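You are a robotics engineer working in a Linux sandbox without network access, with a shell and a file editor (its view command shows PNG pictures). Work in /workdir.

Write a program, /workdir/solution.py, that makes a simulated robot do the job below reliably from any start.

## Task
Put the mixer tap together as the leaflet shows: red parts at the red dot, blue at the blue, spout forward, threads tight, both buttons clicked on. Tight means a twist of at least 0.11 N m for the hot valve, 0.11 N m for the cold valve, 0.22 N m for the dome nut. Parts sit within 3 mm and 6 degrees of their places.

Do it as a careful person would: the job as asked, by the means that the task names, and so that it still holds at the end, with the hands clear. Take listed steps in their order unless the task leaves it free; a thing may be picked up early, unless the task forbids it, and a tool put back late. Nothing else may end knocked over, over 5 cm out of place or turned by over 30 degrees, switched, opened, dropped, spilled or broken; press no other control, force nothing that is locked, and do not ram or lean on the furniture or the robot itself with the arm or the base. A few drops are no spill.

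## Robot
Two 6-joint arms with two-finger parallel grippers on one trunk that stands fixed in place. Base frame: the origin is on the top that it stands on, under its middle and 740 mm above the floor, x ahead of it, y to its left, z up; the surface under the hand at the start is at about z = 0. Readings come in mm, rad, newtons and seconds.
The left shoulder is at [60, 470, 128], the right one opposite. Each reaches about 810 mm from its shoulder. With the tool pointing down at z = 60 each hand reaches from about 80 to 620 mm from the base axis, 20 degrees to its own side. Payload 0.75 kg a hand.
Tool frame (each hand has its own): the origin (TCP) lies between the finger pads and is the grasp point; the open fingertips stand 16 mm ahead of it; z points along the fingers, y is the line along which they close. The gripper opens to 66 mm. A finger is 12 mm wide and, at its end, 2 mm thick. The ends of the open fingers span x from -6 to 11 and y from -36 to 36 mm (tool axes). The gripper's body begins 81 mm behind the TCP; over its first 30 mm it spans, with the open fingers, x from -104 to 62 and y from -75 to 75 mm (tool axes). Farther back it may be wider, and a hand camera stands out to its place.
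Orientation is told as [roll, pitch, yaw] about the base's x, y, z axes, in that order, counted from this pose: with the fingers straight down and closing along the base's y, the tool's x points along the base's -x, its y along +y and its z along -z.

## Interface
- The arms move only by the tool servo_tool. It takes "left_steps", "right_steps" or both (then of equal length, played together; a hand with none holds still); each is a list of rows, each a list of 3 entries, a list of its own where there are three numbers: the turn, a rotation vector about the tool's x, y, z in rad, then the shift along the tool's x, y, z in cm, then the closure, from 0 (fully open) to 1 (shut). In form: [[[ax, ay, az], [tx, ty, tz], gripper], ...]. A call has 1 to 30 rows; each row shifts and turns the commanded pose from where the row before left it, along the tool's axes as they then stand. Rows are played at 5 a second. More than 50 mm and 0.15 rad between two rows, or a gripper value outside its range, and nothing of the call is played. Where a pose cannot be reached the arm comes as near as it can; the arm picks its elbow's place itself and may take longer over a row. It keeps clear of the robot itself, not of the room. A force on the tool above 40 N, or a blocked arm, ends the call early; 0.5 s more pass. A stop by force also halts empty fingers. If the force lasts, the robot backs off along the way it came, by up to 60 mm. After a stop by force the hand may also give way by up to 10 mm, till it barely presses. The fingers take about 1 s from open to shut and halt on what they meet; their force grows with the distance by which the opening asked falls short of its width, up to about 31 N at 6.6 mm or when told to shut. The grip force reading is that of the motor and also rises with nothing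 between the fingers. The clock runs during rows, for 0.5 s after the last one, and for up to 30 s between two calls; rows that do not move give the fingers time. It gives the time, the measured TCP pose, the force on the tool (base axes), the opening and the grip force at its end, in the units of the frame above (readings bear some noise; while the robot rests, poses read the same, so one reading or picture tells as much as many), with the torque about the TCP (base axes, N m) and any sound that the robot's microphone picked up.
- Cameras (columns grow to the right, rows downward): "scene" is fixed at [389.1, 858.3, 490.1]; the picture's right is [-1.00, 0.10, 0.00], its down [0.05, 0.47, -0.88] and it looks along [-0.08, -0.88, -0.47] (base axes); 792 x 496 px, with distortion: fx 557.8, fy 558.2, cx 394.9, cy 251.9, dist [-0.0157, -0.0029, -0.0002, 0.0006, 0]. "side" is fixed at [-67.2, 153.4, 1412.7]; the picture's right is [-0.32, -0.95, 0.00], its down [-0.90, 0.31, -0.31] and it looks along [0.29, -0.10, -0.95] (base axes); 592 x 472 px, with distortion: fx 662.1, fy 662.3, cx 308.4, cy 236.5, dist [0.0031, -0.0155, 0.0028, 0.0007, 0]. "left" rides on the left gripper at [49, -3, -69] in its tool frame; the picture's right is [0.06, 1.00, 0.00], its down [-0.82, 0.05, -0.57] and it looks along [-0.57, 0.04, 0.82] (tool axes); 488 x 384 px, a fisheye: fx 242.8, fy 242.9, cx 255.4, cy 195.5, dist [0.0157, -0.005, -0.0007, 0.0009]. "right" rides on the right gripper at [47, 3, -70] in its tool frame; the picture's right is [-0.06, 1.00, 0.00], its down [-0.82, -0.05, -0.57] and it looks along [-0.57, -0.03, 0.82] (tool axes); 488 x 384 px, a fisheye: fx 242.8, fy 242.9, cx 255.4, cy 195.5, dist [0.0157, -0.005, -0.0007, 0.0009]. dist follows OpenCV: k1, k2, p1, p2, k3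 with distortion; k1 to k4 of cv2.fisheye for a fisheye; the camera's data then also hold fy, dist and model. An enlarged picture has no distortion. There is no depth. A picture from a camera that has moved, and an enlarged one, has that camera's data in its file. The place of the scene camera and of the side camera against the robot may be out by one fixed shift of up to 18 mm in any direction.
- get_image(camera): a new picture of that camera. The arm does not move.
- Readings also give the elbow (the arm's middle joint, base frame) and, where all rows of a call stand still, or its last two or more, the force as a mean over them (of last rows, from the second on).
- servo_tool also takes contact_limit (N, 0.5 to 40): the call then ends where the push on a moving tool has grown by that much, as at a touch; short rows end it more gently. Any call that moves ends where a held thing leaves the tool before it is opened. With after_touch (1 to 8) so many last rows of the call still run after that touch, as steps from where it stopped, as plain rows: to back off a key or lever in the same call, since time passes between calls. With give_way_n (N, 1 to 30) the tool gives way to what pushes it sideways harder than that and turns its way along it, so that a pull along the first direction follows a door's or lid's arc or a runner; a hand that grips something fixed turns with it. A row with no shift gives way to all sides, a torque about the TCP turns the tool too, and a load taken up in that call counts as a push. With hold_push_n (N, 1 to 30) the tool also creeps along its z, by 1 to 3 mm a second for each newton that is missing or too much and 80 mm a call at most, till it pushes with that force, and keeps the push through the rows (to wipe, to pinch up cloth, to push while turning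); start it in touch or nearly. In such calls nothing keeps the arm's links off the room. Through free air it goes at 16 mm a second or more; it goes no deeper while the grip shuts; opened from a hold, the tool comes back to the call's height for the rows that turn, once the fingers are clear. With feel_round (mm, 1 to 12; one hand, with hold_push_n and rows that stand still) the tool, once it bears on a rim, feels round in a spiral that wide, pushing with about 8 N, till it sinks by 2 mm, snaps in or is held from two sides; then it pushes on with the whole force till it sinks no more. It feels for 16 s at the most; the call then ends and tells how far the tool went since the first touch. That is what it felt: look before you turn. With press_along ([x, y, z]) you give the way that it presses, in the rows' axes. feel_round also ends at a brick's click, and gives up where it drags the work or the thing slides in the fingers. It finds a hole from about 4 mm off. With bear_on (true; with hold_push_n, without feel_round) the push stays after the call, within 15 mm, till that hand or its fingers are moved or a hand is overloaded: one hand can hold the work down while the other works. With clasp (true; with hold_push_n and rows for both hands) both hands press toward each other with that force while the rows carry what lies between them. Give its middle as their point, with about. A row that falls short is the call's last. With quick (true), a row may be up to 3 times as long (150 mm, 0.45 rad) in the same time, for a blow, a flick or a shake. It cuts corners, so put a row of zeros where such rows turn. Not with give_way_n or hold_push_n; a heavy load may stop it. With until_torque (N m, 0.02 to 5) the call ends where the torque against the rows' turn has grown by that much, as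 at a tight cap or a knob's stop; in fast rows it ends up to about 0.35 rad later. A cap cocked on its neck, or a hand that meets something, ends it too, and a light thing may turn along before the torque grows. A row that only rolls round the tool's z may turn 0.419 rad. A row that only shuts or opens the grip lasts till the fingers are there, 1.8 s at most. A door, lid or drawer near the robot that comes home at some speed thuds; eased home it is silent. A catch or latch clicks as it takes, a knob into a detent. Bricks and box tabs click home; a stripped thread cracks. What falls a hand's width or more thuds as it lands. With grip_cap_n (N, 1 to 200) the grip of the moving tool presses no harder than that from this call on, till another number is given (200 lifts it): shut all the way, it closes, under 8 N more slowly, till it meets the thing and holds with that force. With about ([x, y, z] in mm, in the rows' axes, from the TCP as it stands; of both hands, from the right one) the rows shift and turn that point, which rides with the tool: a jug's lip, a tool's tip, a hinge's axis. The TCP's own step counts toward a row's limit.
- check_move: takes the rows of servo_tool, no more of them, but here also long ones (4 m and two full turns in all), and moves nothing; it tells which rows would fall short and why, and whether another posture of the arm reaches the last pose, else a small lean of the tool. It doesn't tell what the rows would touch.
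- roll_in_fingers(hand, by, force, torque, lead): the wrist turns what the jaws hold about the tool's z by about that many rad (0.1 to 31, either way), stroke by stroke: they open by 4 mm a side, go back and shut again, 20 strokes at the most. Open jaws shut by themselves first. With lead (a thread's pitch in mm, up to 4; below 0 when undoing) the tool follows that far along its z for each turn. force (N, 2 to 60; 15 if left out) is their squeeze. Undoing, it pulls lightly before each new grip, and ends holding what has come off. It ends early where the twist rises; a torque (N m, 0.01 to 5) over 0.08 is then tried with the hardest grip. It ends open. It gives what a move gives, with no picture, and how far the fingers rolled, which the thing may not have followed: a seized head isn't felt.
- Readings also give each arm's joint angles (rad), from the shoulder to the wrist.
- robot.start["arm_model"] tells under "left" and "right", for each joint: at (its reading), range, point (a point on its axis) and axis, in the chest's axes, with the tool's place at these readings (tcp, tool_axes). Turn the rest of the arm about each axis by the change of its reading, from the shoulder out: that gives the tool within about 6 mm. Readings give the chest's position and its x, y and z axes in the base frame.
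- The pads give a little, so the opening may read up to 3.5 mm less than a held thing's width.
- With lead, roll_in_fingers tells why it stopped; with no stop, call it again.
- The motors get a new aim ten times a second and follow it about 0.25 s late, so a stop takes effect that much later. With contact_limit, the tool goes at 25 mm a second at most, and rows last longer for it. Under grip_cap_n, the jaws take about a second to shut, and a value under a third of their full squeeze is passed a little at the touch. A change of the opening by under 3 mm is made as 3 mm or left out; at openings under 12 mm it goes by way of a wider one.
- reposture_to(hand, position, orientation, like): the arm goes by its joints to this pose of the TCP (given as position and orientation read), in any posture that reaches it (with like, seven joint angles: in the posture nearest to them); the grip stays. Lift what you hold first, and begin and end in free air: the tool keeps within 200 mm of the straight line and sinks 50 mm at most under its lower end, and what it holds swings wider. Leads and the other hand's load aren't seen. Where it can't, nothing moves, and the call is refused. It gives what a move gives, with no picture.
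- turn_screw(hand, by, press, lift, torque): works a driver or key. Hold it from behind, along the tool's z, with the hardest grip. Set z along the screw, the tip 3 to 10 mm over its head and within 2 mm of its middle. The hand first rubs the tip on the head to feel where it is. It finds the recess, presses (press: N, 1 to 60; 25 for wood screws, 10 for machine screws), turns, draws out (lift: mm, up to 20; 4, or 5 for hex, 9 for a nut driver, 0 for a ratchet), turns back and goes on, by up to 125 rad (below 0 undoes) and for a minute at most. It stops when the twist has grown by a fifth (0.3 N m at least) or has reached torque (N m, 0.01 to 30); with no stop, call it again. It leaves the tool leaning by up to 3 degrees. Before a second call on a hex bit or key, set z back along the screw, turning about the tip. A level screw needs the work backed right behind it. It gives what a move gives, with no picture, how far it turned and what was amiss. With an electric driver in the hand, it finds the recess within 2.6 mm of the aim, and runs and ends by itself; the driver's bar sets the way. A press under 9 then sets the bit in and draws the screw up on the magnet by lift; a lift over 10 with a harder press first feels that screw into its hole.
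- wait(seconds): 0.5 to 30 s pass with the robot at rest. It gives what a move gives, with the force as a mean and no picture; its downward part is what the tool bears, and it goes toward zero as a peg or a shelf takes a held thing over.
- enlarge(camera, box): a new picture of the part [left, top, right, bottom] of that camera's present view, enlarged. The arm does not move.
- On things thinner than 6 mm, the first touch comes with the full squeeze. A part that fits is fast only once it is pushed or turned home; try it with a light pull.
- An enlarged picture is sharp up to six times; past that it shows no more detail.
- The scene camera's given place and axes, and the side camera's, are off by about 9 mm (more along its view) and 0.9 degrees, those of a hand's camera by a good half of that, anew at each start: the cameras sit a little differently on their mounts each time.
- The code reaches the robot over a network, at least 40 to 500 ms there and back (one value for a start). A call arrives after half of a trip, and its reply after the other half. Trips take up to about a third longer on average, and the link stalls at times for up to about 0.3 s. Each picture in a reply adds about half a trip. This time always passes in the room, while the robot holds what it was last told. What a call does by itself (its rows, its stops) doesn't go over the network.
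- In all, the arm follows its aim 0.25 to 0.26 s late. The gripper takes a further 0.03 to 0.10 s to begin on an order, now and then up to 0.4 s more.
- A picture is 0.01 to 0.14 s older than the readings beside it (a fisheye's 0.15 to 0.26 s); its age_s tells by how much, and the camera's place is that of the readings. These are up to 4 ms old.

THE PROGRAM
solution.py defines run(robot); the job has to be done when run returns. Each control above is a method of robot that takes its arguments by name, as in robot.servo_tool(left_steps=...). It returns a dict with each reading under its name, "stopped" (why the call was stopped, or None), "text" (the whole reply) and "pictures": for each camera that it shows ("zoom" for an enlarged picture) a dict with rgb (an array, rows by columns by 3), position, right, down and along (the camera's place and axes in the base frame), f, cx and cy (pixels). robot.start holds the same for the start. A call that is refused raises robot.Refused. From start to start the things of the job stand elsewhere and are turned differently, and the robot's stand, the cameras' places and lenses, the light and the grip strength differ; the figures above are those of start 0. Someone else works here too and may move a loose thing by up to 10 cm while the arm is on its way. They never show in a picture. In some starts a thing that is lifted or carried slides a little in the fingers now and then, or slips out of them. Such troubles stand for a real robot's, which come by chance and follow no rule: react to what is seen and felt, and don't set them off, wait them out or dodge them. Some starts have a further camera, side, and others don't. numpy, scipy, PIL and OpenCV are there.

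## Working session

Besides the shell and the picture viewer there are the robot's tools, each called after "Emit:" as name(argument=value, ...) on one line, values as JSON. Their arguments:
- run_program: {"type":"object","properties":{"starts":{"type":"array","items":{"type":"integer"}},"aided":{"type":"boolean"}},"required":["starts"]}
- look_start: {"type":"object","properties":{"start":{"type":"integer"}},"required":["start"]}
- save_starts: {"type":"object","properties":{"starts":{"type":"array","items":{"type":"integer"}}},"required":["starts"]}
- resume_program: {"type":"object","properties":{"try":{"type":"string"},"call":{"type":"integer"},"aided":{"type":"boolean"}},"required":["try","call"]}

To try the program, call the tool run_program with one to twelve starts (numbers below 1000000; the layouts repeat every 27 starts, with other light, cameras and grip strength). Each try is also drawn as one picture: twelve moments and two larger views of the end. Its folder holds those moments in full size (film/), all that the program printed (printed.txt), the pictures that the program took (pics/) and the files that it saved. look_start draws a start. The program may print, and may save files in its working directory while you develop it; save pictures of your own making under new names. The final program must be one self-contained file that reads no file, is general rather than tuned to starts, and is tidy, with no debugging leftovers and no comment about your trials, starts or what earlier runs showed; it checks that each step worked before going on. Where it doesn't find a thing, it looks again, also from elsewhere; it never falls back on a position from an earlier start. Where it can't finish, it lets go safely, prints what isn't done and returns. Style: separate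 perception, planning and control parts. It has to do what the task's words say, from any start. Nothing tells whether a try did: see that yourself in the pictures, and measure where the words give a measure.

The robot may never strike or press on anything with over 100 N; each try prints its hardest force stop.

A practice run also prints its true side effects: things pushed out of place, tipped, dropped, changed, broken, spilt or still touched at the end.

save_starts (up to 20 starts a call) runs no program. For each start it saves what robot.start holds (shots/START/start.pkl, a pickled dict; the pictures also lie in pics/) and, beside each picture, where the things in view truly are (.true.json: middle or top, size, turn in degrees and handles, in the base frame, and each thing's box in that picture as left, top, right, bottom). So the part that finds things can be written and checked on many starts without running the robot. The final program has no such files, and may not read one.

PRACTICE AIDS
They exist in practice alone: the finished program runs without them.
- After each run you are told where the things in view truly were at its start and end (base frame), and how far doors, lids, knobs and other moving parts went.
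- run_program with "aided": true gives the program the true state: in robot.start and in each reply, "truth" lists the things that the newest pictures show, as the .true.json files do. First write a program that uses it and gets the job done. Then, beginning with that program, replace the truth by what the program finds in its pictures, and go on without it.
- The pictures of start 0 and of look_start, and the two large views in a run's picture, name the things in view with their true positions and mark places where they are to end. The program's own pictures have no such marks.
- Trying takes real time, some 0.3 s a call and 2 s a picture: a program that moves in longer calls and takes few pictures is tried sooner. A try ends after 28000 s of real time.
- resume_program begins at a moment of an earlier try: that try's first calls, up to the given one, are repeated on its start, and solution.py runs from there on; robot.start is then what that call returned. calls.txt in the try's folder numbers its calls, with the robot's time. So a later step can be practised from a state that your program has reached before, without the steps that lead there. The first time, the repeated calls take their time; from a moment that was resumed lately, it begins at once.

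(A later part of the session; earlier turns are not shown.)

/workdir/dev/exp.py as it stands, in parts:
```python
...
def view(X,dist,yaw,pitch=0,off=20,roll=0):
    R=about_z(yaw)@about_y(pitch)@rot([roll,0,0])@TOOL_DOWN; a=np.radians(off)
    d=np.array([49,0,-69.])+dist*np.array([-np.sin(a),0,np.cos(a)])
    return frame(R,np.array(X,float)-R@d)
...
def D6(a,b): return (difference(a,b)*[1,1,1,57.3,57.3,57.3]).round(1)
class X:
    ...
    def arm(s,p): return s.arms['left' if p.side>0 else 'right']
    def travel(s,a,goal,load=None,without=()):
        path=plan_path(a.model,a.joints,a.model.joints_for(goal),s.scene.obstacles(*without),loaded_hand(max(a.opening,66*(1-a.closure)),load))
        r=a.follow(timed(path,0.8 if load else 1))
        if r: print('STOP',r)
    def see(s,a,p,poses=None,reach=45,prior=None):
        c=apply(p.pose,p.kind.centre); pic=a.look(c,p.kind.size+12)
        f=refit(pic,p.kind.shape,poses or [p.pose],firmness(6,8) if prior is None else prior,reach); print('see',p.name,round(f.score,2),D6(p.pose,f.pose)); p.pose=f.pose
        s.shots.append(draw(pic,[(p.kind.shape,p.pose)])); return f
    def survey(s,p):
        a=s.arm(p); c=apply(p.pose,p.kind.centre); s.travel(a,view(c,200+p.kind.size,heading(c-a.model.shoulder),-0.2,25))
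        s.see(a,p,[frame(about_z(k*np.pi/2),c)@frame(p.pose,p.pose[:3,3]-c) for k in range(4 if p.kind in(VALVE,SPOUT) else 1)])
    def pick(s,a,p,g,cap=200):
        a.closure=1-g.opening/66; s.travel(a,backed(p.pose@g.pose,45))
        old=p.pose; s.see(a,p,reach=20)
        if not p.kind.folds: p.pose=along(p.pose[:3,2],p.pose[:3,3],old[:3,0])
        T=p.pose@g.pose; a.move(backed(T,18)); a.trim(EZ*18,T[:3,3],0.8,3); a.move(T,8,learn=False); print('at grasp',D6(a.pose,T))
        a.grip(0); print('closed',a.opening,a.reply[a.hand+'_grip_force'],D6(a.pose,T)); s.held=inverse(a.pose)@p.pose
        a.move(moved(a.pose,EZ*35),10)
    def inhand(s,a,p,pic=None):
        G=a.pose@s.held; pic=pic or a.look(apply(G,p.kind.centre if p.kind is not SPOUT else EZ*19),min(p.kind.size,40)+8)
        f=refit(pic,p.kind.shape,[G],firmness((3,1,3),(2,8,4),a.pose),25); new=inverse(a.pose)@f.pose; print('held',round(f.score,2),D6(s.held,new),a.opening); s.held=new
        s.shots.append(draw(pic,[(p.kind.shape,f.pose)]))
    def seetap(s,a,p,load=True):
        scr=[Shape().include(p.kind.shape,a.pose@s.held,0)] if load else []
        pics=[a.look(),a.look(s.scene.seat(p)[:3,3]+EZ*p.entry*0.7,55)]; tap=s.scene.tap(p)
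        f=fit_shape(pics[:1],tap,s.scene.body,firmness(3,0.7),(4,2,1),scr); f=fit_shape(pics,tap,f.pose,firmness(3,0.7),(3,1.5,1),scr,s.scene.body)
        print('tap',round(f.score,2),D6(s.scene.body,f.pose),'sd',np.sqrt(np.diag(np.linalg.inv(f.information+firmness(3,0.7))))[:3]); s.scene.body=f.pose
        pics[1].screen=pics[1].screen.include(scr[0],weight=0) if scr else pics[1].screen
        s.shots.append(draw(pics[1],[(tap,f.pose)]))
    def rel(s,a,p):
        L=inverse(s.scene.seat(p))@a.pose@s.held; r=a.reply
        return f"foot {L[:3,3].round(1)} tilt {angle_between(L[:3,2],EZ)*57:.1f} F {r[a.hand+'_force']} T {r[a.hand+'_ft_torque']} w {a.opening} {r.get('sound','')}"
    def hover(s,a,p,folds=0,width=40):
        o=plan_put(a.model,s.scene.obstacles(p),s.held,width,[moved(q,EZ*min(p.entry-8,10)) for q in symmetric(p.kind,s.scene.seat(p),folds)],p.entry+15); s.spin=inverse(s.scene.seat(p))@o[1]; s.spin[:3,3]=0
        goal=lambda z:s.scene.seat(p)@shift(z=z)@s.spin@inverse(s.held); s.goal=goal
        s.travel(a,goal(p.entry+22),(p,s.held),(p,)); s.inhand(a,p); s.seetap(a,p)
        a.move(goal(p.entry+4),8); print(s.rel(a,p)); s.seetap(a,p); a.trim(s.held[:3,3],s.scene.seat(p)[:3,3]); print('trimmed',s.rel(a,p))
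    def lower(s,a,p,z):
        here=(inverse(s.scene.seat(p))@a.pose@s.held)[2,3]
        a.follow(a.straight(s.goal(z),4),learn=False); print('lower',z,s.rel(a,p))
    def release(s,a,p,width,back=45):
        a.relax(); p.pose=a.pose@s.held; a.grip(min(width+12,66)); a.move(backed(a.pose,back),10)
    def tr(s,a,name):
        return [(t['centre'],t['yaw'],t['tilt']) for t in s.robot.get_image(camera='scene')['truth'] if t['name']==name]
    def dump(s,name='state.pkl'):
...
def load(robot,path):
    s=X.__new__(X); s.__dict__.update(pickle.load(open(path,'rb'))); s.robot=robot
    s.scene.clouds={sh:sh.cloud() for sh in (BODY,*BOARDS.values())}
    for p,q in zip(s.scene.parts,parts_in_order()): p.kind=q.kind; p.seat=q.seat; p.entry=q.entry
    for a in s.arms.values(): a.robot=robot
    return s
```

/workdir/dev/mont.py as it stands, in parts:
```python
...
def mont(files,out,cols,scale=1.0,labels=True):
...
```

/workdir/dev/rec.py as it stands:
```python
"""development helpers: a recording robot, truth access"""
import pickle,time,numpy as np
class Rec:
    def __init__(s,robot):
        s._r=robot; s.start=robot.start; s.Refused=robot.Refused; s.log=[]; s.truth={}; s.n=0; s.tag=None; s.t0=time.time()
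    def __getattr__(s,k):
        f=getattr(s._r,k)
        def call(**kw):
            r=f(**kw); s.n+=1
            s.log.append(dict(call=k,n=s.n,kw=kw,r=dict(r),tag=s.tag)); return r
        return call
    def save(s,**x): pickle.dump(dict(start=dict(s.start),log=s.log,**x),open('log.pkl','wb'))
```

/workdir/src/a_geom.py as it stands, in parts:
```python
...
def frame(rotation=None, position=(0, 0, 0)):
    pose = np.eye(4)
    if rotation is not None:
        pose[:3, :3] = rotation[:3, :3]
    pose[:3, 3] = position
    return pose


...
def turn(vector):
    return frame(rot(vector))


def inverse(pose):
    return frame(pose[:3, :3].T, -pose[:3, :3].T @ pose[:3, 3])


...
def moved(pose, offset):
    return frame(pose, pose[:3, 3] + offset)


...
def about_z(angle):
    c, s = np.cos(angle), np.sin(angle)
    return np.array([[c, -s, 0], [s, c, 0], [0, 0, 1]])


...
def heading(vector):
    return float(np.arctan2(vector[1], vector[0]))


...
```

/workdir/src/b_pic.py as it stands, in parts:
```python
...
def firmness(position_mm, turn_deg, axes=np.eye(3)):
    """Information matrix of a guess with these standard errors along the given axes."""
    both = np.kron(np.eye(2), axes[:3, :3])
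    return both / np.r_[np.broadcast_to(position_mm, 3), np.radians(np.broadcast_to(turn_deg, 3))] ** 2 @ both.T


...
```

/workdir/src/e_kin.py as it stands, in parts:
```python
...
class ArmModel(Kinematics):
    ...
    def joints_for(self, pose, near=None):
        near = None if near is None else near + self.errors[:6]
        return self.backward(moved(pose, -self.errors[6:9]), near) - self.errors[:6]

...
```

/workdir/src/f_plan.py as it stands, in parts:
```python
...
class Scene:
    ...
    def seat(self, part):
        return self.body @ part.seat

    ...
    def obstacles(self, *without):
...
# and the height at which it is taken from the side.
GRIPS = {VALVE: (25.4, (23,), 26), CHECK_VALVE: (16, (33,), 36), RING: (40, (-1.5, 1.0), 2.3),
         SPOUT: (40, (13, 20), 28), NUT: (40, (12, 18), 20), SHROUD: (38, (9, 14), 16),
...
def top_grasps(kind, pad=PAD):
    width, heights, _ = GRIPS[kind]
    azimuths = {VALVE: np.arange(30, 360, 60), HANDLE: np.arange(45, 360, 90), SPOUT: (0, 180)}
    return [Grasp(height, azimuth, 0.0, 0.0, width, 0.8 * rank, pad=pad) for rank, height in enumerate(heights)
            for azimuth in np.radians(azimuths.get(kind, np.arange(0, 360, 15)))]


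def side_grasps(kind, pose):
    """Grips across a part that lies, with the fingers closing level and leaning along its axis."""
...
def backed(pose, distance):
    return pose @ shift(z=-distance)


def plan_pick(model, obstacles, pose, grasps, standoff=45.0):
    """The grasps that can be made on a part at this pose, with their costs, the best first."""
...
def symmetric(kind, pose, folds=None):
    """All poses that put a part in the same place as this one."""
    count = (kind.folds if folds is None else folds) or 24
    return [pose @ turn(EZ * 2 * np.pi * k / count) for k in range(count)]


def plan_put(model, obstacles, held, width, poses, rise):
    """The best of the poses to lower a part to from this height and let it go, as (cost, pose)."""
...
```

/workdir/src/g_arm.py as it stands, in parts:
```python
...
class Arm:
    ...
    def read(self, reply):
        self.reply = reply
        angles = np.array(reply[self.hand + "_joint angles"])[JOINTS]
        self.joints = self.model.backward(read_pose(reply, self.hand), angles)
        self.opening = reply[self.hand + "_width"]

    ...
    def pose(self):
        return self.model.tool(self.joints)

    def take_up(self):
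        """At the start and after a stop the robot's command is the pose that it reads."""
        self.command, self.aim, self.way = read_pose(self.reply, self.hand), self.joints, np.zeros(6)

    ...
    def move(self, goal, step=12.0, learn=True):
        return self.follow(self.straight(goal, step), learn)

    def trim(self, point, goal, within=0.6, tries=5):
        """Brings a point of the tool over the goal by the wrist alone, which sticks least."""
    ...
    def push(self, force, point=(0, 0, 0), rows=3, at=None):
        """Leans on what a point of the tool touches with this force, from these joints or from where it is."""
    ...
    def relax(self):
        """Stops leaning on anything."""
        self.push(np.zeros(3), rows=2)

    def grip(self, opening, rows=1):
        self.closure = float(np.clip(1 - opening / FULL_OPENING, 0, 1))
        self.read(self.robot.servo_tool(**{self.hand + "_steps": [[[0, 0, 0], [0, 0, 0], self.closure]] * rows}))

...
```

View /workdir/runs/015_start2/shots.png

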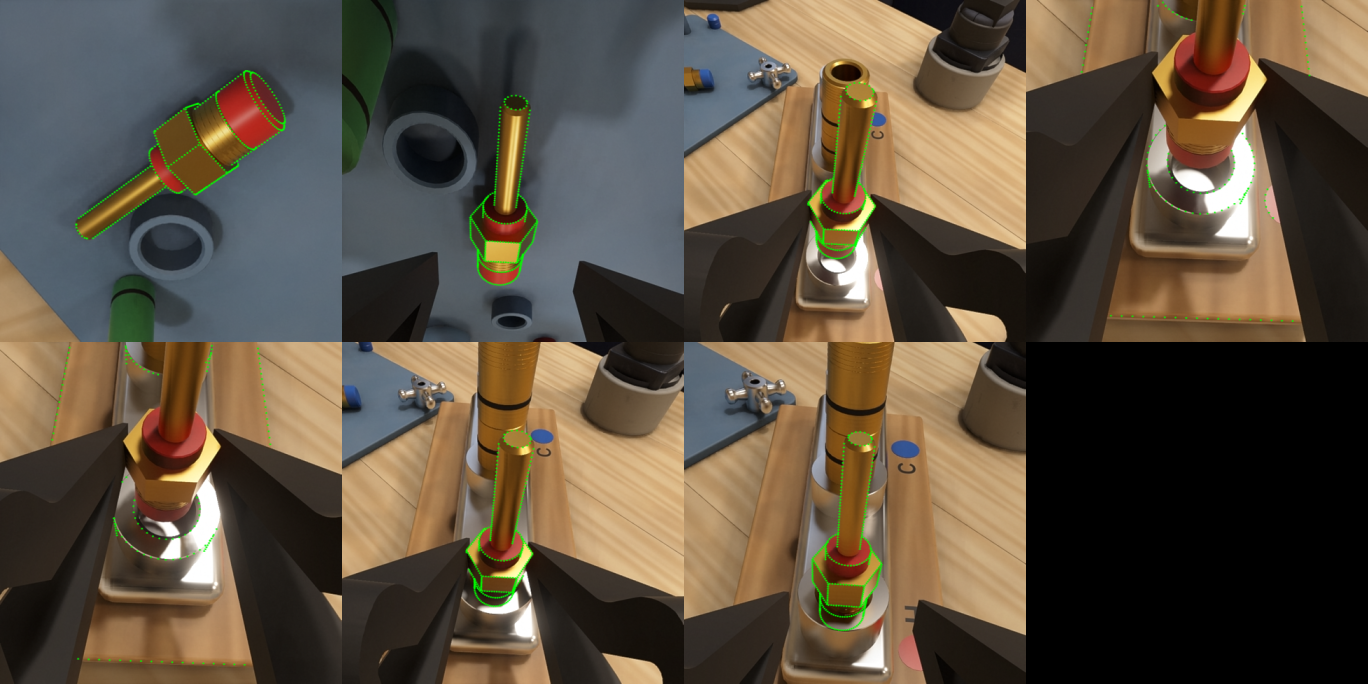

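```bash
cd /workdir; cat > solution.py <<'E'
import sys; sys.path.insert(0,'/workdir/dev')
from exp import *
def run(robot):
    robot=Rec(robot); robot.n=56; s=load(robot,'/workdir/runs/015_start2/s2.pkl')
    try:
        p=s.P['hot valve']; a=s.arm(p); p.mounted=True
        p.pose=frame(about_z(heading(p.pose[:3,0])),s.scene.seat(p)[:3,3]+EZ*7)
        g=plan_pick(a.model,s.scene.obstacles(p),p.pose,top_grasps(VALVE,0),55)[0][1]
        a.closure=1-40/66; s.travel(a,backed(p.pose@g.pose,55)); s.see(a,p,reach=20,prior=firmness(4,(1,1,10)))
        T=p.pose@g.pose; a.move(backed(T,12)); s.see(a,p,reach=20,prior=firmness(4,(1,1,10))); T=p.pose@g.pose
        a.trim(EZ*12,T[:3,3]); a.move(T,8,learn=False); print(D6(a.pose,T),a.joints); s.dump('s3.pkl')
        for k in range(6):
            r=robot.roll_in_fingers(hand='left',by=6.28,force=15,torque=0.16,lead=1.5); a.read(r)
            print(r['text'] if k==0 else [l for l in r['text'].split('\n') if not l.startswith(('left_','right_','chest'))], a.pose[:3,3],a.joints[5],r['left_ft_torque'],s.tr(a,'hot valve'))
            if r['stopped']: break
    finally:
        robot.save(); mont(s.shots,'shots.png',4,0.7)
E
```

```text
(no output)
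```

Emit:
resume_program(try="015_start2", call=56, aided=true)

```text
start 2: the program ran to its end; ended at 243 s after 16 calls; force stops 0; side effects: none; picture: runs/016_start2/film.png
truly, at the start (base frame, mm): tap body middle [274.0, 25.0, 68.0], turned -137.0 degrees; valve shroud middle [331.0, 452.0, 22.0], turned 38.0 degrees; cross handle middle [226.0, 278.0, 18.0], turned 28.0 degrees; glide ring middle [443.0, 384.0, 19.0], turned -90.0 degrees; valve shroud middle [344.0, -243.0, 22.0], turned -175.0 degrees; cross handle middle [193.0, -171.0, 18.0], turned -19.0 degrees; glide ring middle [427.0, -290.0, 19.0], turned -85.0 degrees; check valve middle [378.0, 262.0, 32.0], turned -59.0 degrees; swivel spout middle [290.0, -346.0, 51.0], turned -85.0 degrees; hot valve middle [330.0, 301.0, 19.0], turned 103.0 degrees; hot button middle [256.0, 434.0, 15.0], turned 32.0 degrees; cold valve middle [285.0, -234.0, 19.0], turned 145.0 degrees; cold button middle [168.0, -337.0, 15.0], turned -46.0 degrees; dome nut middle [434.0, 446.0, 25.0], turned 72.0 degrees; drying board middle [319.0, -263.0, 21.0], turned -85.0 degrees; drying board middle [338.0, 348.0, 10.0], turned -90.0 degrees
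truly, at the end (base frame, mm): tap body middle [274.0, 26.0, 68.0], turned -137.0 degrees; valve shroud middle [331.0, 452.0, 22.0], turned 38.0 degrees; cross handle middle [226.0, 278.0, 18.0], turned 28.0 degrees; glide ring middle [443.0, 384.0, 19.0], turned -90.0 degrees; valve shroud middle [344.0, -243.0, 22.0], turned -175.0 degrees; cross handle middle [193.0, -171.0, 18.0], turned -19.0 degrees; glide ring middle [427.0, -290.0, 19.0], turned -85.0 degrees; check valve middle [378.0, 262.0, 32.0], turned -59.0 degrees; swivel spout middle [290.0, -346.0, 51.0], turned -85.0 degrees; hot valve middle [339.0, 88.0, 101.0], turned 9.0 degrees; hot button middle [256.0, 434.0, 15.0], turned 32.0 degrees; cold valve middle [285.0, -234.0, 19.0], turned 145.0 degrees; cold button middle [168.0, -337.0, 15.0], turned -46.0 degrees; dome nut middle [434.0, 446.0, 25.0], turned 72.0 degrees; leaflet middle [615.0, 20.0, 133.0], turned -90.0 degrees; drying board middle [338.0, 348.0, 10.0], turned -90.0 degrees
see hot valve 0.84 [ 2.6 -0.3  2.7  0.1  0.1  0.1]
see hot valve 0.81 [ 0.2 -0.7 -0.7 -0.1 -0.   0. ]
[-0.4 -2.5 -0.  -0.2 -0.   0.1] [0.9  0.44 1.35 0.08 1.38 0.08]
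dumped s3.pkl at call 66
time_s: 159.4
left_position: [337.6, 94.4, 106.5]
left_orientation: [-0.019, -0.087, -2.84]
left_force: [-1.2, 2.2, -1.3]
left_mean force: [-1.05, 1.3, -1.46]
left_ft_torque: [-0.19, -0.05, 0.02]
left_width: 65.6
left_grip_force: 0.0
left_joint angles: [0.902, 0.45, 0.0, 1.346, 0.075, 1.395, -1.955]
left_elbow: [173.8, 326.0, 372.2]
right_position: [247.1, -436.1, 281.4]
right_orientation: [0.035, 0.026, -0.014]
right_force: [-0.6, 0.3, -0.7]
right_mean force: [0.14, 0.09, 0.2]
right_ft_torque: [0.0, 0.0, -0.05]
right_width: 66.0
right_grip_force: 0.0
right_joint angles: [0.138, -0.525, 0.0, 1.881, 0.04, 1.806, 0.161]
right_elbow: [-37.9, -483.9, 417.1]
chest position: [-0.1, -0.1, 128.0]
chest axes: [[1.0, 0.0, 0.0], [0.0, 1.0, 0.0], [0.0, 0.0, 1.0]]
fingers rolled: 6.283
strokes: 5 [346.98  91.2  102.51] -1.9532957864814686 [-0.19, -0.05, 0.02] [([339.0, 87.0, 103.0], 45.0, 0)]
['time_s: 196.8', 'fingers rolled: 6.283', 'strokes: 3'] [348.53  90.71  99.19] -2.0949078205378346 [0.05, -0.05, -0.02] [([339.0, 87.0, 101.0], 40.0, 0)]
['time_s: 242.5', 'fingers rolled: 0.89', 'strokes: 3', 'stopped: the twist at the wrist rose to the torque asked for'] [349.8   92.25  95.71] 1.3750450257824993 [0.17, 0.07, -0.01] [([339.0, 88.0, 101.0], 9.0, 0)]
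```

```bash
cd /workdir; cat > solution.py <<'E'
import sys; sys.path.insert(0,'/workdir/dev')
from exp import *
def run(robot):
    robot=Rec(robot); robot.n=66; s=load(robot,'/workdir/runs/016_start2/s3.pkl')
    try:
        p=s.P['hot valve']; a=s.arm(p); e5=np.eye(6)[5]*a.model.signs[5]
        def roll(by,n=None):
            n=n or int(abs(by)/0.4)+1; a.aim=a.aim+e5*by; a.command=a.command@turn(EZ*by)
            a.read(robot.servo_tool(left_steps=[[[0,0,by/n],[0,0,0],a.closure]]*n))
            return f"{a.joints@e5:.2f} lag {(a.aim-a.joints)@e5*1e3:.0f} T {np.dot(a.reply['left_ft_torque'],a.pose[:3,2]):.2f} z {a.pose[2,3]:.1f} w {a.opening} {a.reply['stopped'] or ''}"+''.join(l for l in a.reply['text'].split('\n') if not l.startswith(('left','right','chest','time')))
        roll(-2*np.pi/3)
        for k in range(3):
            a.grip(0); print('grip',a.opening,a.reply['left_grip_force']); a.push(-EZ*3)
            tight=False
            for i in range(5):
                if k==2: break
                print('  ',roll(np.pi/3))
            if k==2:
                for i in range(24):
                    print('  ',roll(0.6 if i<3 else 0.1))
                    if (a.aim-a.joints)@e5>0.3: break
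                print(s.tr(a,'hot valve')); a.relax(); a.grip(40); break
            a.relax(); a.grip(38); print(s.tr(a,'hot valve')); print('back',roll(-5*np.pi/3))
        a.move(backed(a.pose,50)); s.travel(a,view(s.scene.seat(p)[:3,3]+EZ*25,150,heading(p.pose[:3,3]-a.model.shoulder),-0.7,25)); s.seetap(a,p,False); s.see(a,p,[p.pose@turn(EZ*k*0.35) for k in range(3)]); print((inverse(s.scene.seat(p))@p.pose)[:3,2:].T)
    finally:
        robot.save(); mont(s.shots,'shots.png',4,0.9)
E
```

```text
(no output)
```

Emit:
resume_program(try="016_start2", call=66, aided=true)

```text
start 2: the program ran to its end; ended at 170 s after 57 calls; force stops 0; side effects: none; picture: runs/017_start2/film.png
truly, at the start (base frame, mm): tap body middle [274.0, 25.0, 68.0], turned -137.0 degrees; valve shroud middle [331.0, 452.0, 22.0], turned 38.0 degrees; cross handle middle [226.0, 278.0, 18.0], turned 28.0 degrees; glide ring middle [443.0, 384.0, 19.0], turned -90.0 degrees; valve shroud middle [344.0, -243.0, 22.0], turned -175.0 degrees; cross handle middle [193.0, -171.0, 18.0], turned -19.0 degrees; glide ring middle [427.0, -290.0, 19.0], turned -85.0 degrees; check valve middle [378.0, 262.0, 32.0], turned -59.0 degrees; swivel spout middle [290.0, -346.0, 51.0], turned -85.0 degrees; hot valve middle [330.0, 301.0, 19.0], turned 103.0 degrees; hot button middle [256.0, 434.0, 15.0], turned 32.0 degrees; cold valve middle [285.0, -234.0, 19.0], turned 145.0 degrees; cold button middle [168.0, -337.0, 15.0], turned -46.0 degrees; dome nut middle [434.0, 446.0, 25.0], turned 72.0 degrees; drying board middle [319.0, -263.0, 21.0], turned -85.0 degrees; drying board middle [338.0, 348.0, 10.0], turned -90.0 degrees
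truly, at the end (base frame, mm): tap body middle [271.0, 30.0, 68.0], turned -135.0 degrees; valve shroud middle [331.0, 452.0, 22.0], turned 38.0 degrees; cross handle middle [226.0, 278.0, 18.0], turned 28.0 degrees; glide ring middle [443.0, 384.0, 19.0], turned -90.0 degrees; valve shroud middle [344.0, -243.0, 22.0], turned -175.0 degrees; cross handle middle [193.0, -171.0, 18.0], turned -19.0 degrees; glide ring middle [427.0, -290.0, 19.0], turned -85.0 degrees; check valve middle [378.0, 262.0, 32.0], turned -59.0 degrees; swivel spout middle [290.0, -346.0, 51.0], turned -85.0 degrees; hot valve middle [334.0, 94.0, 101.0], turned -60.0 degrees; hot button middle [256.0, 434.0, 15.0], turned 32.0 degrees; cold valve middle [285.0, -234.0, 19.0], turned 145.0 degrees; cold button middle [168.0, -337.0, 15.0], turned -46.0 degrees; dome nut middle [434.0, 446.0, 25.0], turned 72.0 degrees; drying board middle [338.0, 348.0, 10.0], turned -90.0 degrees; leaflet middle [615.0, 20.0, 133.0], turned -90.0 degrees
grip 21.0 33.4
   -1.14 lag 14 T -0.02 z 102.1 w 21.0 
   -0.09 lag 9 T -0.03 z 101.9 w 21.0 
   0.96 lag 12 T -0.03 z 101.3 w 21.0 
   2.01 lag 4 T -0.04 z 101.2 w 21.0 
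   3.05 lag 16 T -0.02 z 100.7 w 21.0 
[([339.0, 87.0, 103.0], 103.0, 0)]
back -2.18 lag -7 T -0.03 z 101.1 w 38.0 
grip 21.0 33.2
   -1.15 lag 13 T -0.06 z 100.4 w 21.0 
   -0.10 lag 16 T -0.06 z 100.2 w 21.0 
   0.95 lag 8 T -0.05 z 99.6 w 21.0 
   1.99 lag 16 T -0.06 z 99.4 w 21.2 
   3.04 lag 10 T -0.02 z 99.0 w 21.0 
[([337.0, 91.0, 102.0], 164.0, 0)]
back -2.19 lag -4 T -0.02 z 99.3 w 37.8 
grip 21.2 33.1
   -1.60 lag 11 T 0.02 z 99.2 w 21.2 
   -1.00 lag 13 T -0.06 z 98.8 w 21.2 
   -0.40 lag 13 T -0.04 z 98.6 w 21.2 
   -0.30 lag 10 T -0.04 z 98.5 w 21.0 
   -0.20 lag 10 T -0.05 z 98.5 w 21.0 
   -0.10 lag 12 T -0.06 z 98.2 w 21.0 
   -0.01 lag 16 T -0.07 z 98.1 w 21.0 
   0.10 lag 7 T -0.03 z 98.3 w 21.0 
   0.20 lag 12 T -0.03 z 98.3 w 21.0 
   0.30 lag 12 T -0.05 z 98.1 w 21.0 
   0.40 lag 13 T -0.06 z 98.2 w 21.0 
   0.50 lag 15 T -0.08 z 98.2 w 21.0 
   0.60 lag 5 T -0.04 z 98.2 w 21.0 
   0.70 lag 11 T -0.01 z 98.0 w 21.0 
   0.80 lag 12 T -0.10 z 98.0 w 21.0 
   0.89 lag 22 T -0.13 z 97.9 w 21.2 
   0.98 lag 27 T -0.18 z 98.0 w 21.2 
   1.09 lag 22 T -0.15 z 98.4 w 21.2 
   1.19 lag 19 T -0.15 z 98.4 w 21.2 
   1.28 lag 27 T -0.20 z 98.4 w 21.2 
   1.38 lag 27 T -0.15 z 98.1 w 21.2 
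   1.49 lag 19 T -0.15 z 98.1 w 21.2 
   1.59 lag 21 T -0.17 z 98.2 w 21.2 
   1.69 lag 24 T -0.18 z 98.4 w 21.2 
[([335.0, 94.0, 101.0], -59.0, 0)]
tap 0.68 [ 0.2  4.3  3.7  0.2 -0.7  2.6] sd [0.2  0.21 0.16]
see hot valve 0.65 [-5.5  7.3 -3.1 -0.3 -0.5 17.1]
[[ 0.01  0.    1.  ]
 [-0.98 -0.13  1.07]]
```

```bash
cd /workdir; tail -12 runs/017_start2/calls.txt | head -6; cat > solution.py <<'E'
import sys; sys.path.insert(0,'/workdir/dev')
from exp import *
def run(robot):
    def roll(by,g=1.0):
        n=int(abs(by)/0.4)+1
        r=robot.servo_tool(left_steps=[[[0,0,by/n],[0,0,0],g]]*n+[[[0,0,0],[0,0,0],g]]*2)
        print(r['left_joint angles'][6],r['left_ft_torque'][2],r['left_width'],r['left_position'][2],r['stopped'] or '',''.join(l for l in r['text'].split('\n') if not l.startswith(('left','right','chest','time'))),end=' | ')
    def tr(): print([(t['centre'],t['yaw'],t['tilt']) for t in robot.get_image(camera='scene')['truth'] if t['name'] in('hot valve','tap body')])
    for i in range(6): roll(0.2)
    tr(); roll(0,0.4); roll(-5*np.pi/3,0.4); roll(0)
    for i in range(16):
        roll(0.3)
        if i%4==3: tr()
E
```

```text
112 157.3 s servo_tool
113 158.1 s servo_tool
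114 158.9 s servo_tool
115 159.6 s servo_tool
116 159.7 s get_image
117 160.7 s servo_tool
```

Emit:
resume_program(try="017_start2", call=115, aided=true)

```text
start 2: the program ran to its end; ended at 193 s after 30 calls; force stops 0; side effects: mixer base is still touched; mixer valve hot is still touched; mixer valve hot does not stay where it was left; mixer base does not stay where it was left; picture: runs/018_start2/film.png
truly, at the start (base frame, mm): tap body middle [274.0, 25.0, 68.0], turned -137.0 degrees; valve shroud middle [331.0, 452.0, 22.0], turned 38.0 degrees; cross handle middle [226.0, 278.0, 18.0], turned 28.0 degrees; glide ring middle [443.0, 384.0, 19.0], turned -90.0 degrees; valve shroud middle [344.0, -243.0, 22.0], turned -175.0 degrees; cross handle middle [193.0, -171.0, 18.0], turned -19.0 degrees; glide ring middle [427.0, -290.0, 19.0], turned -85.0 degrees; check valve middle [378.0, 262.0, 32.0], turned -59.0 degrees; swivel spout middle [290.0, -346.0, 51.0], turned -85.0 degrees; hot valve middle [330.0, 301.0, 19.0], turned 103.0 degrees; hot button middle [256.0, 434.0, 15.0], turned 32.0 degrees; cold valve middle [285.0, -234.0, 19.0], turned 145.0 degrees; cold button middle [168.0, -337.0, 15.0], turned -46.0 degrees; dome nut middle [434.0, 446.0, 25.0], turned 72.0 degrees; drying board middle [319.0, -263.0, 21.0], turned -85.0 degrees; drying board middle [338.0, 348.0, 10.0], turned -90.0 degrees
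truly, at the end (base frame, mm): tap body middle [266.0, 37.0, 72.0], turned -134.0 degrees; valve shroud middle [331.0, 452.0, 22.0], turned 38.0 degrees; cross handle middle [226.0, 278.0, 18.0], turned 28.0 degrees; glide ring middle [443.0, 384.0, 19.0], turned -90.0 degrees; valve shroud middle [344.0, -243.0, 22.0], turned -175.0 degrees; cross handle middle [193.0, -171.0, 18.0], turned -19.0 degrees; glide ring middle [427.0, -290.0, 19.0], turned -85.0 degrees; check valve middle [378.0, 262.0, 32.0], turned -59.0 degrees; swivel spout middle [290.0, -346.0, 51.0], turned -85.0 degrees; hot valve middle [327.0, 104.0, 104.0], turned -110.0 degrees; hot button middle [256.0, 434.0, 15.0], turned 32.0 degrees; cold valve middle [285.0, -234.0, 19.0], turned 145.0 degrees; cold button middle [168.0, -337.0, 15.0], turned -46.0 degrees; dome nut middle [434.0, 446.0, 25.0], turned 72.0 degrees; drying board middle [338.0, 348.0, 10.0], turned -90.0 degrees; leaflet middle [615.0, 20.0, 133.0], turned -90.0 degrees
-1.888 0.18 21.2 102.6   | -2.101 0.09 21.2 102.7   | -2.299 0.07 21.2 102.7   | -2.503 0.05 21.2 102.5   | -2.7 0.05 21.2 102.5   | -2.899 0.05 21.0 102.5   | [([271.0, 30.0, 68.0], -135.0, 0), ([335.0, 94.0, 100.0], -128.0, 0)]
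-2.916 -0.06 39.8 102.7   | 2.323 0.01 40.0 99.1   | 2.327 -0.01 37.4 99.3   | 2.021 -0.03 36.8 99.4   | 1.78 0.43 37.8 99.1   | 1.477 0.42 36.2 98.9   | 1.141 0.01 0.0 98.4 stopped in row 3 (left hand): the held thing left the tool; the commanded pose is now the measured one stopped in row 3 (left hand): the held thing left the tool; the commanded pose is now the measured one | [([277.0, 31.0, 68.0], -136.0, 0), ([342.0, 93.0, 100.0], -127.0, 0)]
0.859 0.16 0.0 98.2   | 0.567 0.23 0.0 98.2   | 0.262 0.18 0.0 98.0   | -0.042 0.21 0.0 97.9   | [([282.0, 28.0, 68.0], -139.0, 0), ([350.0, 88.0, 100.0], -142.0, 0)]
-0.333 0.26 0.0 97.8   | -0.628 0.28 0.0 97.5   | -0.929 0.27 0.0 98.0   | -1.237 0.21 0.0 98.6   | [([276.0, 30.0, 68.0], -137.0, 0), ([341.0, 91.0, 100.0], -155.0, 0)]
-1.532 0.25 0.0 98.9   | -1.841 0.07 0.0 99.7   | -2.124 0.21 0.0 100.4   | -2.423 0.28 0.0 102.6   | [([266.0, 37.0, 72.0], -134.0, 5), ([327.0, 104.0, 104.0], -110.0, 5)]
```

```bash
cd /workdir; sed -i 's/VALVE: (25.4, (23,), 26)/VALVE: (25.4, (26,), 26)/' src/f_plan.py; cat >> dev/exp.py <<'E'
def extra(r): return (r['stopped'] or '')[:90]+''.join(l for l in r['text'].split('\n') if not l.startswith(('left','right','chest','time','stopped')))
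def roll(a,by,**kw):
    e5=np.eye(6)[5]*a.model.signs[5]; n=int(abs(by)/0.4)+1; a.aim=a.aim+e5*by; a.command=a.command@turn(EZ*by)
    a.read(a.robot.servo_tool(**{a.hand+'_steps':[[[0,0,by/n],[0,0,0],a.closure]]*n},**kw)); lag=(a.aim-a.joints)@e5
    if a.reply['stopped']: a.take_up()
    return f"{a.joints@e5:.2f} L{lag*1e3:.0f} T{-np.dot(a.reply[a.hand+'_ft_torque'],a.pose[:3,2]):.2f} z{a.pose[2,3]:.1f} w{a.opening} "+extra(a.reply)
E
cat > solution.py <<'E'
import sys; sys.path.insert(0,'/workdir/dev')
from exp import *
def run(robot):
    robot=Rec(robot); robot.n=66; s=load(robot,'/workdir/runs/016_start2/s3.pkl')
    try:
        p=s.P['hot valve']; a=s.arm(p); a.move(backed(a.pose,8)); e5=np.eye(6)[5]*a.model.signs[5]
        for k in range(6):
            s.see(a,p,[p.pose@turn(EZ*k*0.35) for k in range(3)],20,firmness(3,(1,1,10)))
            T=min((p.pose@g.pose for g in top_grasps(VALVE,0)),key=lambda T:abs(a.model.joints_for(T)@e5+2.45))
            roll(a,(a.model.joints_for(T)-a.joints)@e5); s.see(a,p,None,20,firmness(3,(1,1,10)))
            T=min((p.pose@g.pose for g in top_grasps(VALVE,0)),key=lambda T:abs(a.model.joints_for(T)@e5+2.45))
            a.move(T,8); a.trim(np.zeros(3),T[:3,3]); a.grip(0); print('grip',D6(a.pose,T),a.opening); s.held=inverse(a.pose)@p.pose; a.push(-EZ*2)
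            out=[]; z=s.tr(a,'hot valve')[0][0][2]; hit=0
            if z<=100: s.dump('s4.pkl')
            while a.joints@e5<2.7:
                out.append(roll(a,1.0 if z>100 and a.joints@e5<2 else 0.15)); lag=(a.aim-a.joints)@e5
                if lag>0.025: hit+=1
                if hit>9: break
            print(' | '.join(out)); p.pose=a.pose@s.held; a.relax(); a.grip(38); print(s.tr(a,'hot valve'),s.tr(a,'tap body'))
            a.move(backed(a.pose,5))
            if hit>9: break
    finally:
        robot.save(); mont(s.shots[-4:],'shots.png',4,0.8)
E
```

```text
(no output)
```

Emit:
resume_program(try="016_start2", call=66, aided=true)

```text
start 2: the program ran to its end; ended at 235 s after 149 calls; force stops 0; side effects: mixer valve hot is still touched; picture: runs/019_start2/film.png
truly, at the start (base frame, mm): tap body middle [274.0, 25.0, 68.0], turned -137.0 degrees; valve shroud middle [331.0, 452.0, 22.0], turned 38.0 degrees; cross handle middle [226.0, 278.0, 18.0], turned 28.0 degrees; glide ring middle [443.0, 384.0, 19.0], turned -90.0 degrees; valve shroud middle [344.0, -243.0, 22.0], turned -175.0 degrees; cross handle middle [193.0, -171.0, 18.0], turned -19.0 degrees; glide ring middle [427.0, -290.0, 19.0], turned -85.0 degrees; check valve middle [378.0, 262.0, 32.0], turned -59.0 degrees; swivel spout middle [290.0, -346.0, 51.0], turned -85.0 degrees; hot valve middle [330.0, 301.0, 19.0], turned 103.0 degrees; hot button middle [256.0, 434.0, 15.0], turned 32.0 degrees; cold valve middle [285.0, -234.0, 19.0], turned 145.0 degrees; cold button middle [168.0, -337.0, 15.0], turned -46.0 degrees; dome nut middle [434.0, 446.0, 25.0], turned 72.0 degrees; drying board middle [319.0, -263.0, 21.0], turned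 -85.0 degrees; drying board middle [338.0, 348.0, 10.0], turned -90.0 degrees
truly, at the end (base frame, mm): tap body middle [280.0, 26.0, 77.0], turned -132.0 degrees; valve shroud middle [331.0, 452.0, 22.0], turned 38.0 degrees; cross handle middle [226.0, 278.0, 18.0], turned 28.0 degrees; glide ring middle [443.0, 384.0, 19.0], turned -90.0 degrees; valve shroud middle [344.0, -243.0, 22.0], turned -175.0 degrees; cross handle middle [193.0, -171.0, 18.0], turned -19.0 degrees; glide ring middle [427.0, -290.0, 19.0], turned -85.0 degrees; check valve middle [378.0, 262.0, 32.0], turned -59.0 degrees; swivel spout middle [290.0, -346.0, 51.0], turned -85.0 degrees; hot valve middle [345.0, 88.0, 108.0], turned 33.0 degrees; hot button middle [256.0, 434.0, 15.0], turned 32.0 degrees; cold valve middle [285.0, -234.0, 19.0], turned 145.0 degrees; cold button middle [168.0, -337.0, 15.0], turned -46.0 degrees; dome nut middle [434.0, 446.0, 25.0], turned 72.0 degrees; drying board middle [338.0, 348.0, 10.0], turned -90.0 degrees; leaflet middle [615.0, 20.0, 133.0], turned -90.0 degrees
.2 -0.3  1.5  0.3  0.2 -0.2] 21.0
-1.47 L8 T0.02 z104.8 w21.0  | -0.48 L12 T0.02 z104.6 w21.0  | 0.52 L15 T0.01 z104.7 w21.0  | 1.53 L8 T0.07 z104.3 w21.0  | 2.53 L7 T0.06 z104.0 w21.0  | 2.68 L6 T0.04 z104.0 w21.0  | 2.82 L9 T0.02 z103.9 w21.0 
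[([337.0, 91.0, 100.0], -123.0, 0)] [([273.0, 28.0, 68.0], -136.0, 0)]
see hot valve 0.78 [ 0.2  0.9 -0.   0.5 -0.4 59.8]
see hot valve 0.78 [ 1.1  0.9 -0.3 -0.3  0.6  3.1]
grip [-0.9 -2.4 -1.2  0.2 -0.4 -0.9] 21.0
dumped s4.pkl at call 140
-2.32 L6 T-0.02 z106.2 w21.0  | -2.18 L11 T0.01 z106.2 w21.0  | -2.03 L11 T0.07 z106.3 w21.0  | -1.87 L5 T0.05 z106.3 w21.0  | -1.72 L8 T0.04 z106.2 w21.0  | -1.58 L12 T0.04 z106.1 w21.0  | -1.42 L6 T0.02 z106.1 w20.8  | -1.28 L11 T0.02 z106.0 w20.8  | -1.12 L3 T0.03 z106.0 w21.0  | -0.98 L10 T0.07 z105.9 w21.0  | -0.82 L7 T0.03 z105.9 w21.0  | -0.67 L8 T0.02 z105.9 w21.0  | -0.53 L10 T0.03 z105.8 w21.0  | -0.38 L12 T0.07 z105.7 w21.0  | -0.22 L7 T0.02 z105.7 w21.0  | -0.07 L8 T0.03 z105.8 w21.0  | 0.08 L8 T0.07 z105.7 w21.0  | 0.23 L5 T-0.00 z105.6 w21.0  | 0.38 L8 T0.03 z105.7 w21.0  | 0.53 L6 T-0.00 z105.7 w21.0  | 0.68 L6 T0.01 z105.5 w21.0  | 0.82 L12 T0.08 z105.4 w21.0  | 0.96 L22 T0.14 z105.6 w21.0  | 1.11 L29 T0.24 z105.6 w21.0  | 1.22 L61 T0.55 z105.5 w21.0  | 1.37 L68 T0.66 z105.5 w22.4  | 1.53 L57 T0.43 z104.8 w23.6  | 1.70 L35 T0.32 z104.5 w24.0  | 1.86 L24 T0.17 z104.6 w23.8  | 2.03 L4 T-0.00 z104.5 w22.8  | 2.19 L-4 T-0.02 z104.5 w21.2  | 2.29 L47 T0.38 z104.4 w21.0  | 2.43 L51 T0.43 z104.5 w21.6  | 2.59 L44 T0.35 z104.5 w22.2  | 2.77 L12 T0.07 z106.1 w0.2 
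[([329.0, 102.0, 99.0], 33.0, 0)] [([269.0, 36.0, 68.0], -132.0, 0)]
see hot valve 0.33 [-0.4  1.3 -0.7 -0.1  0.1 25.4]
see hot valve 0.31 [-2.5 -4.  -1.8 -1.6  1.   1.3]
grip [ 4.5  4.3 -2.6  0.8 -0.5  0.2] 0.0
dumped s4.pkl at call 190
-2.77 L13 T0.07 z105.0 w0.0  | -2.62 L9 T0.05 z105.1 w0.0  | -2.47 L14 T0.05 z105.3 w0.0  | -2.33 L20 T0.14 z105.0 w0.0  | -2.18 L26 T0.22 z105.3 w0.0  | -2.03 L26 T0.22 z105.2 w0.0  | -1.89 L36 T0.23 z105.3 w0.0  | -1.73 L27 T0.26 z105.6 w0.0  | -1.59 L29 T0.29 z106.5 w0.0  | -1.43 L28 T0.22 z107.3 w0.0  | -1.28 L25 T0.27 z107.8 w0.0  | -1.13 L26 T0.24 z108.1 w0.0  | -0.98 L21 T0.17 z108.2 w0.0  | -0.83 L21 T0.15 z108.5 w0.0  | -0.67 L19 T0.13 z108.5 w0.0  | -0.52 L18 T0.12 z108.4 w0.0  | -0.38 L21 T0.14 z108.5 w0.0  | -0.24 L35 T0.27 z109.4 w0.0  | -0.10 L43 T0.36 z110.2 w0.0  | 0.04 L50 T0.44 z111.0 w0.0 
[([348.0, 86.0, 108.0], 33.0, 14)] [([282.0, 24.0, 78.0], -132.0, 14)]
```

```bash
cd /workdir; cat >> dev/exp.py <<'E'
def screw(s,a,p,torque,strokes=7):
    e5=np.eye(6)[5]*a.model.signs[5]; turned=0; W=GRIPS[p.kind][0]
    def best(): 
        Ts=[p.pose@g.pose for g in top_grasps(p.kind,0) if g.cost==0]
        return min(Ts,key=lambda T:abs(a.model.joints_for(T)@e5+2.45))
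    for k in range(strokes):
        roll(a,(a.model.joints_for(best())-a.joints)@e5); s.see(a,p,[p.pose@turn(EZ*k*0.35) for k in range(3 if p.kind is VALVE else 1)],20,firmness(3,(1,1,10)))
        T=best(); a.move(T,8); a.trim(np.zeros(3),T[:3,3]); a.grip(0); print('grip',D6(a.pose,T),a.opening); s.held=inverse(a.pose)@p.pose; a.push(-EZ*2)
        step=0.3 if turned<8 else 0.1; q0=a.joints@e5
        while 2.9-a.aim@e5>step:
            n=min(30,int((2.9-a.aim@e5)/step)); a.aim=a.aim+e5*step*n; a.command=a.command@turn(EZ*step*n)
            a.read(s.robot.servo_tool(**{a.hand+'_steps':[[[0,0,step],[0,0,0],a.closure]]*n},until_torque=torque/2))
            print('  ',round(a.joints@e5,2),round(a.pose[2,3],1),a.reply[a.hand+'_ft_torque'],extra(a.reply))
            if a.reply['stopped']: a.take_up(); break
        done=bool(a.reply['stopped']); turned+=a.joints@e5-q0
        if done:
            for i in range(14):
                print(roll(a,0.03),end=' | ')
                if (a.aim-a.joints)@e5>torque/9+0.008: break
            print()
        p.pose=a.pose@s.held; a.relax(); a.grip(min(W+13,66)); print('turned',round(turned,1),s.tr(a,p.t['name']),s.tr(a,'tap body'))
        if done: break
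    a.move(backed(a.pose,55))
def install(s,p,forces=(),depths=None):
    print('=====',p.name); a=s.arm(p); s.survey(p); ob=s.scene.obstacles(p); best=[]
    for c,g in plan_pick(a.model,ob,p.pose,side_grasps(VALVE,p.pose) if p.kind is VALVE else top_grasps(p.kind)):
        o=plan_put(a.model,ob,inverse(g.pose),g.width,[moved(q,EZ*min(10,p.entry-8)) for q in symmetric(p.kind,s.scene.seat(p),0 if p.kind is VALVE else None)],p.entry+15)
        if o: best.append((c+o[0],g))
    g=min(best,key=lambda b:b[0])[1]; s.pick(a,p,g); s.hover(a,p,0 if p.kind is VALVE else None,g.width); s.dump(p.name+'_hover.pkl')
    for z in depths or (p.entry-7,p.entry/2,0): s.lower(a,p,z)
    for F in forces:
        for i in range(2): a.push(-EZ*F,s.held[:3,3]); print('push',F,s.rel(a,p),extra(a.reply))
    s.inhand(a,p); print(s.rel(a,p)); p.pose=a.pose@s.held
    if p.kind is NUT: a.relax(); a.grip(54); screw(s,a,p,0.45)
    else: s.release(a,p,g.width,60)
    if p.kind is VALVE:
        p.pose=frame(about_z(heading(p.pose[:3,0])),s.scene.seat(p)[:3,3]+EZ*7)
        g=plan_pick(a.model,ob,p.pose,top_grasps(VALVE,0),55)[0][1]
        a.closure=1-40/66; s.travel(a,backed(p.pose@g.pose,55)); s.see(a,p,reach=20,prior=firmness(4,(1,1,10))); a.move(backed(p.pose@g.pose,8)); screw(s,a,p,0.3)
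    s.seetap(a,p,False); p.mounted=True
    print('TRUE',s.tr(a,p.t['name']),s.tr(a,'tap body')); s.dump(p.name+'_done.pkl')
    mont(s.shots[-8:],p.name.replace(' ','_')+'.png',4,0.7); s.shots.clear()
E
cat > solution.py <<'E'
import sys; sys.path.insert(0,'/workdir/dev')
from exp import *
def run(robot):
    robot=Rec(robot); robot.n=27; s=load(robot,'/workdir/runs/015_start2/s0.pkl'); last=None
    try:
        for n,F in(('hot valve',()),('check valve',(5,10,20,30)),('lower glide ring',()),('spout',(5,10,20,30)),('upper glide ring',()),('dome nut',(5,)),('hot shroud',(5,)),('hot handle',(5,10,20,30)),('hot button',(5,10,20,30))):
            p=s.P[n]
            if last and last is not s.arm(p): s.travel(last,frame(TOOL_DOWN,[260,last.side*430,280]))
            install(s,p,F,(12,5) if p.kind is VALVE else None); last=s.arm(p)
    finally:
        robot.save()
        if s.shots: mont(s.shots[-8:],'shots.png',4,0.7)
E
```

```text
(no output)
```

Emit:
resume_program(try="015_start2", call=27, aided=true)

```text
start 2: the program crashed; ended at 265 s after 158 calls; force stops 0; side effects: none; picture: runs/020_start2/film.png
truly, at the start (base frame, mm): tap body middle [274.0, 25.0, 68.0], turned -137.0 degrees; valve shroud middle [331.0, 452.0, 22.0], turned 38.0 degrees; cross handle middle [226.0, 278.0, 18.0], turned 28.0 degrees; glide ring middle [443.0, 384.0, 19.0], turned -90.0 degrees; valve shroud middle [344.0, -243.0, 22.0], turned -175.0 degrees; cross handle middle [193.0, -171.0, 18.0], turned -19.0 degrees; glide ring middle [427.0, -290.0, 19.0], turned -85.0 degrees; check valve middle [378.0, 262.0, 32.0], turned -59.0 degrees; swivel spout middle [290.0, -346.0, 51.0], turned -85.0 degrees; hot valve middle [330.0, 301.0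, 19.0], turned 103.0 degrees; hot button middle [256.0, 434.0, 15.0], turned 32.0 degrees; cold valve middle [285.0, -234.0, 19.0], turned 145.0 degrees; cold button middle [168.0, -337.0, 15.0], turned -46.0 degrees; dome nut middle [434.0, 446.0, 25.0], turned 72.0 degrees; drying board middle [319.0, -263.0, 21.0], turned -85.0 degrees; drying board middle [338.0, 348.0, 10.0], turned -90.0 degrees
truly, at the end (base frame, mm): tap body middle [273.0, 27.0, 68.0], turned -136.0 degrees; valve shroud middle [330.0, 452.0, 22.0], turned 38.0 degrees; cross handle middle [225.0, 278.0, 18.0], turned 28.0 degrees; glide ring middle [273.0, 28.0, 78.0], turned -121.0 degrees; valve shroud middle [344.0, -243.0, 22.0], turned -175.0 degrees; cross handle middle [193.0, -171.0, 18.0], turned -19.0 degrees; glide ring middle [427.0, -290.0, 19.0], turned -85.0 degrees; check valve middle [273.0, 28.0, 124.0], turned -93.0 degrees; swivel spout middle [290.0, -346.0, 51.0], turned -85.0 degrees; hot valve middle [338.0, 90.0, 99.0], turned 30.0 degrees; hot button middle [256.0, 434.0, 15.0], turned 32.0 degrees; cold valve middle [285.0, -234.0, 19.0], turned 145.0 degrees; cold button middle [168.0, -337.0, 15.0], turned -46.0 degrees; dome nut middle [434.0, 445.0, 25.0], turned 72.0 degrees; drying board middle [319.0, -263.0, 21.0], turned -85.0 degrees; drying board middle [338.0, 348.0, 10.0], turned -90.0 degrees
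3.1, -7.4, 26.2] T [0.36, 0.04, 0.02] w 14.4  
push 30 foot [-1.4  0.4  8.1] tilt 0.9 F [3.2, -5.6, 35.9] T [0.29, 0.26, 0.03] w 14.4  
push 30 foot [-1.3  0.3  8.1] tilt 0.9 F [1.9, -5.2, 34.8] T [0.24, 0.29, 0.03] w 14.4  
held 0.6 [-0.5 -0.2  0.2  0.4 -0.8  0. ] 14.4
foot [-1.7  0.6  7.9] tilt 1.6 F [1.9, -5.2, 34.8] T [0.24, 0.29, 0.03] w 14.4 
tap 0.68 [ 0.   0.3  0.9 -0.  -0.   0.1] sd [0.13 0.13 0.24]
TRUE [([273.0, 28.0, 124.0], -93.0, 0)] [([273.0, 27.0, 68.0], -136.0, 0)]
dumped check valve_done.pkl at call 153
===== lower glide ring
see lower glide ring 0.82 [-2.5  1.3 -3.1  0.3  0.7  0.3]
see lower glide ring 0.91 [ 0.7 -1.4 -0.5 -0.3 -1.   0. ]
at grasp [-1.6  1.7 -0.7  0.3  0.1 -0.1]
closed 38.8 31.9 [-1.4  2.   0.3  0.4  0.2 -0.1]
held 0.71 [-0.7 -1.4 -0.7  0.2 -0.7  0.3] 38.8
tap 0.71 [-0.  -0.3 -0.4 -0.   0.  -0.1] sd [0.12 0.12 0.2 ]
foot [-2.5 -1.1 65.2] tilt 0.2 F [6.5, -10.9, 2.1] T [0.17, 0.05, 0.03] w 38.8 
tap 0.64 [-0.3 -0.  -0.6 -0.1  0.2  0. ] sd [0.13 0.12 0.18]
trimmed foot [-0.4  0.  65.7] tilt 0.3 F [5.6, -9.8, 1.1] T [-0.09, -0.1, 0.01] w 38.8 
dumped lower glide ring_hover.pkl at call 170
lower 53.6 foot [-1.2  0.2 58. ] tilt 0.6 F [4.0, -9.1, 5.3] T [0.13, 0.19, -0.03] w 38.8 
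lower 30.3 foot [-0.8  0.4 33.6] tilt 0.3 F [-1.0, -0.5, 2.9] T [0.15, 0.11, -0.01] w 38.8 
lower 0 foot [-1.1  0.3  2.8] tilt 0.4 F [0.9, -1.9, 6.1] T [0.09, 0.01, -0.02] w 38.8 
held 0.4 [ 0.3 -0.1 -0.1 -0.2 -3.8 -0.1] 38.8
foot [-0.7  0.3  2.9] tilt 4.3 F [0.9, -1.9, 6.1] T [0.09, 0.01, -0.02] w 38.8 
tap 0.7 [ 0.1 -0.3  1.1 -0.  -0.2 -0.1] sd [0.11 0.1  0.16]
TRUE [([273.0, 28.0, 78.0], -121.0, 0), ([427.0, -290.0, 19.0], -85.0, 0)] [([273.0, 27.0, 68.0], -136.0, 0)]
dumped lower glide ring_done.pkl at call 181
===== spout
see spout 0.77 [ 138.7   11.6   -1.5   -1.2    0.1 -179.4]
Traceback (most recent call last):
  File "solution.py", line 9, in run
    install(s,p,F,(12,5) if p.kind is VALVE else None); last=s.arm(p)
    ~~~~~~~^^^^^^^^^^^^^^^^^^^^^^^^^^^^^^^^^^^^^^^^^^^
  File "/workdir/dev/exp.py", line 146, in install
    g=min(best,key=lambda b:b[0])[1]; s.pick(a,p,g); s.hover(a,p,0 if p.kind is VALVE else None,g.width); s.dump(p.name+'_hover.pkl')
      ~~~^^^^^^^^^^^^^^^^^^^^^^^^
ValueError: min() iterable argument is empty
```

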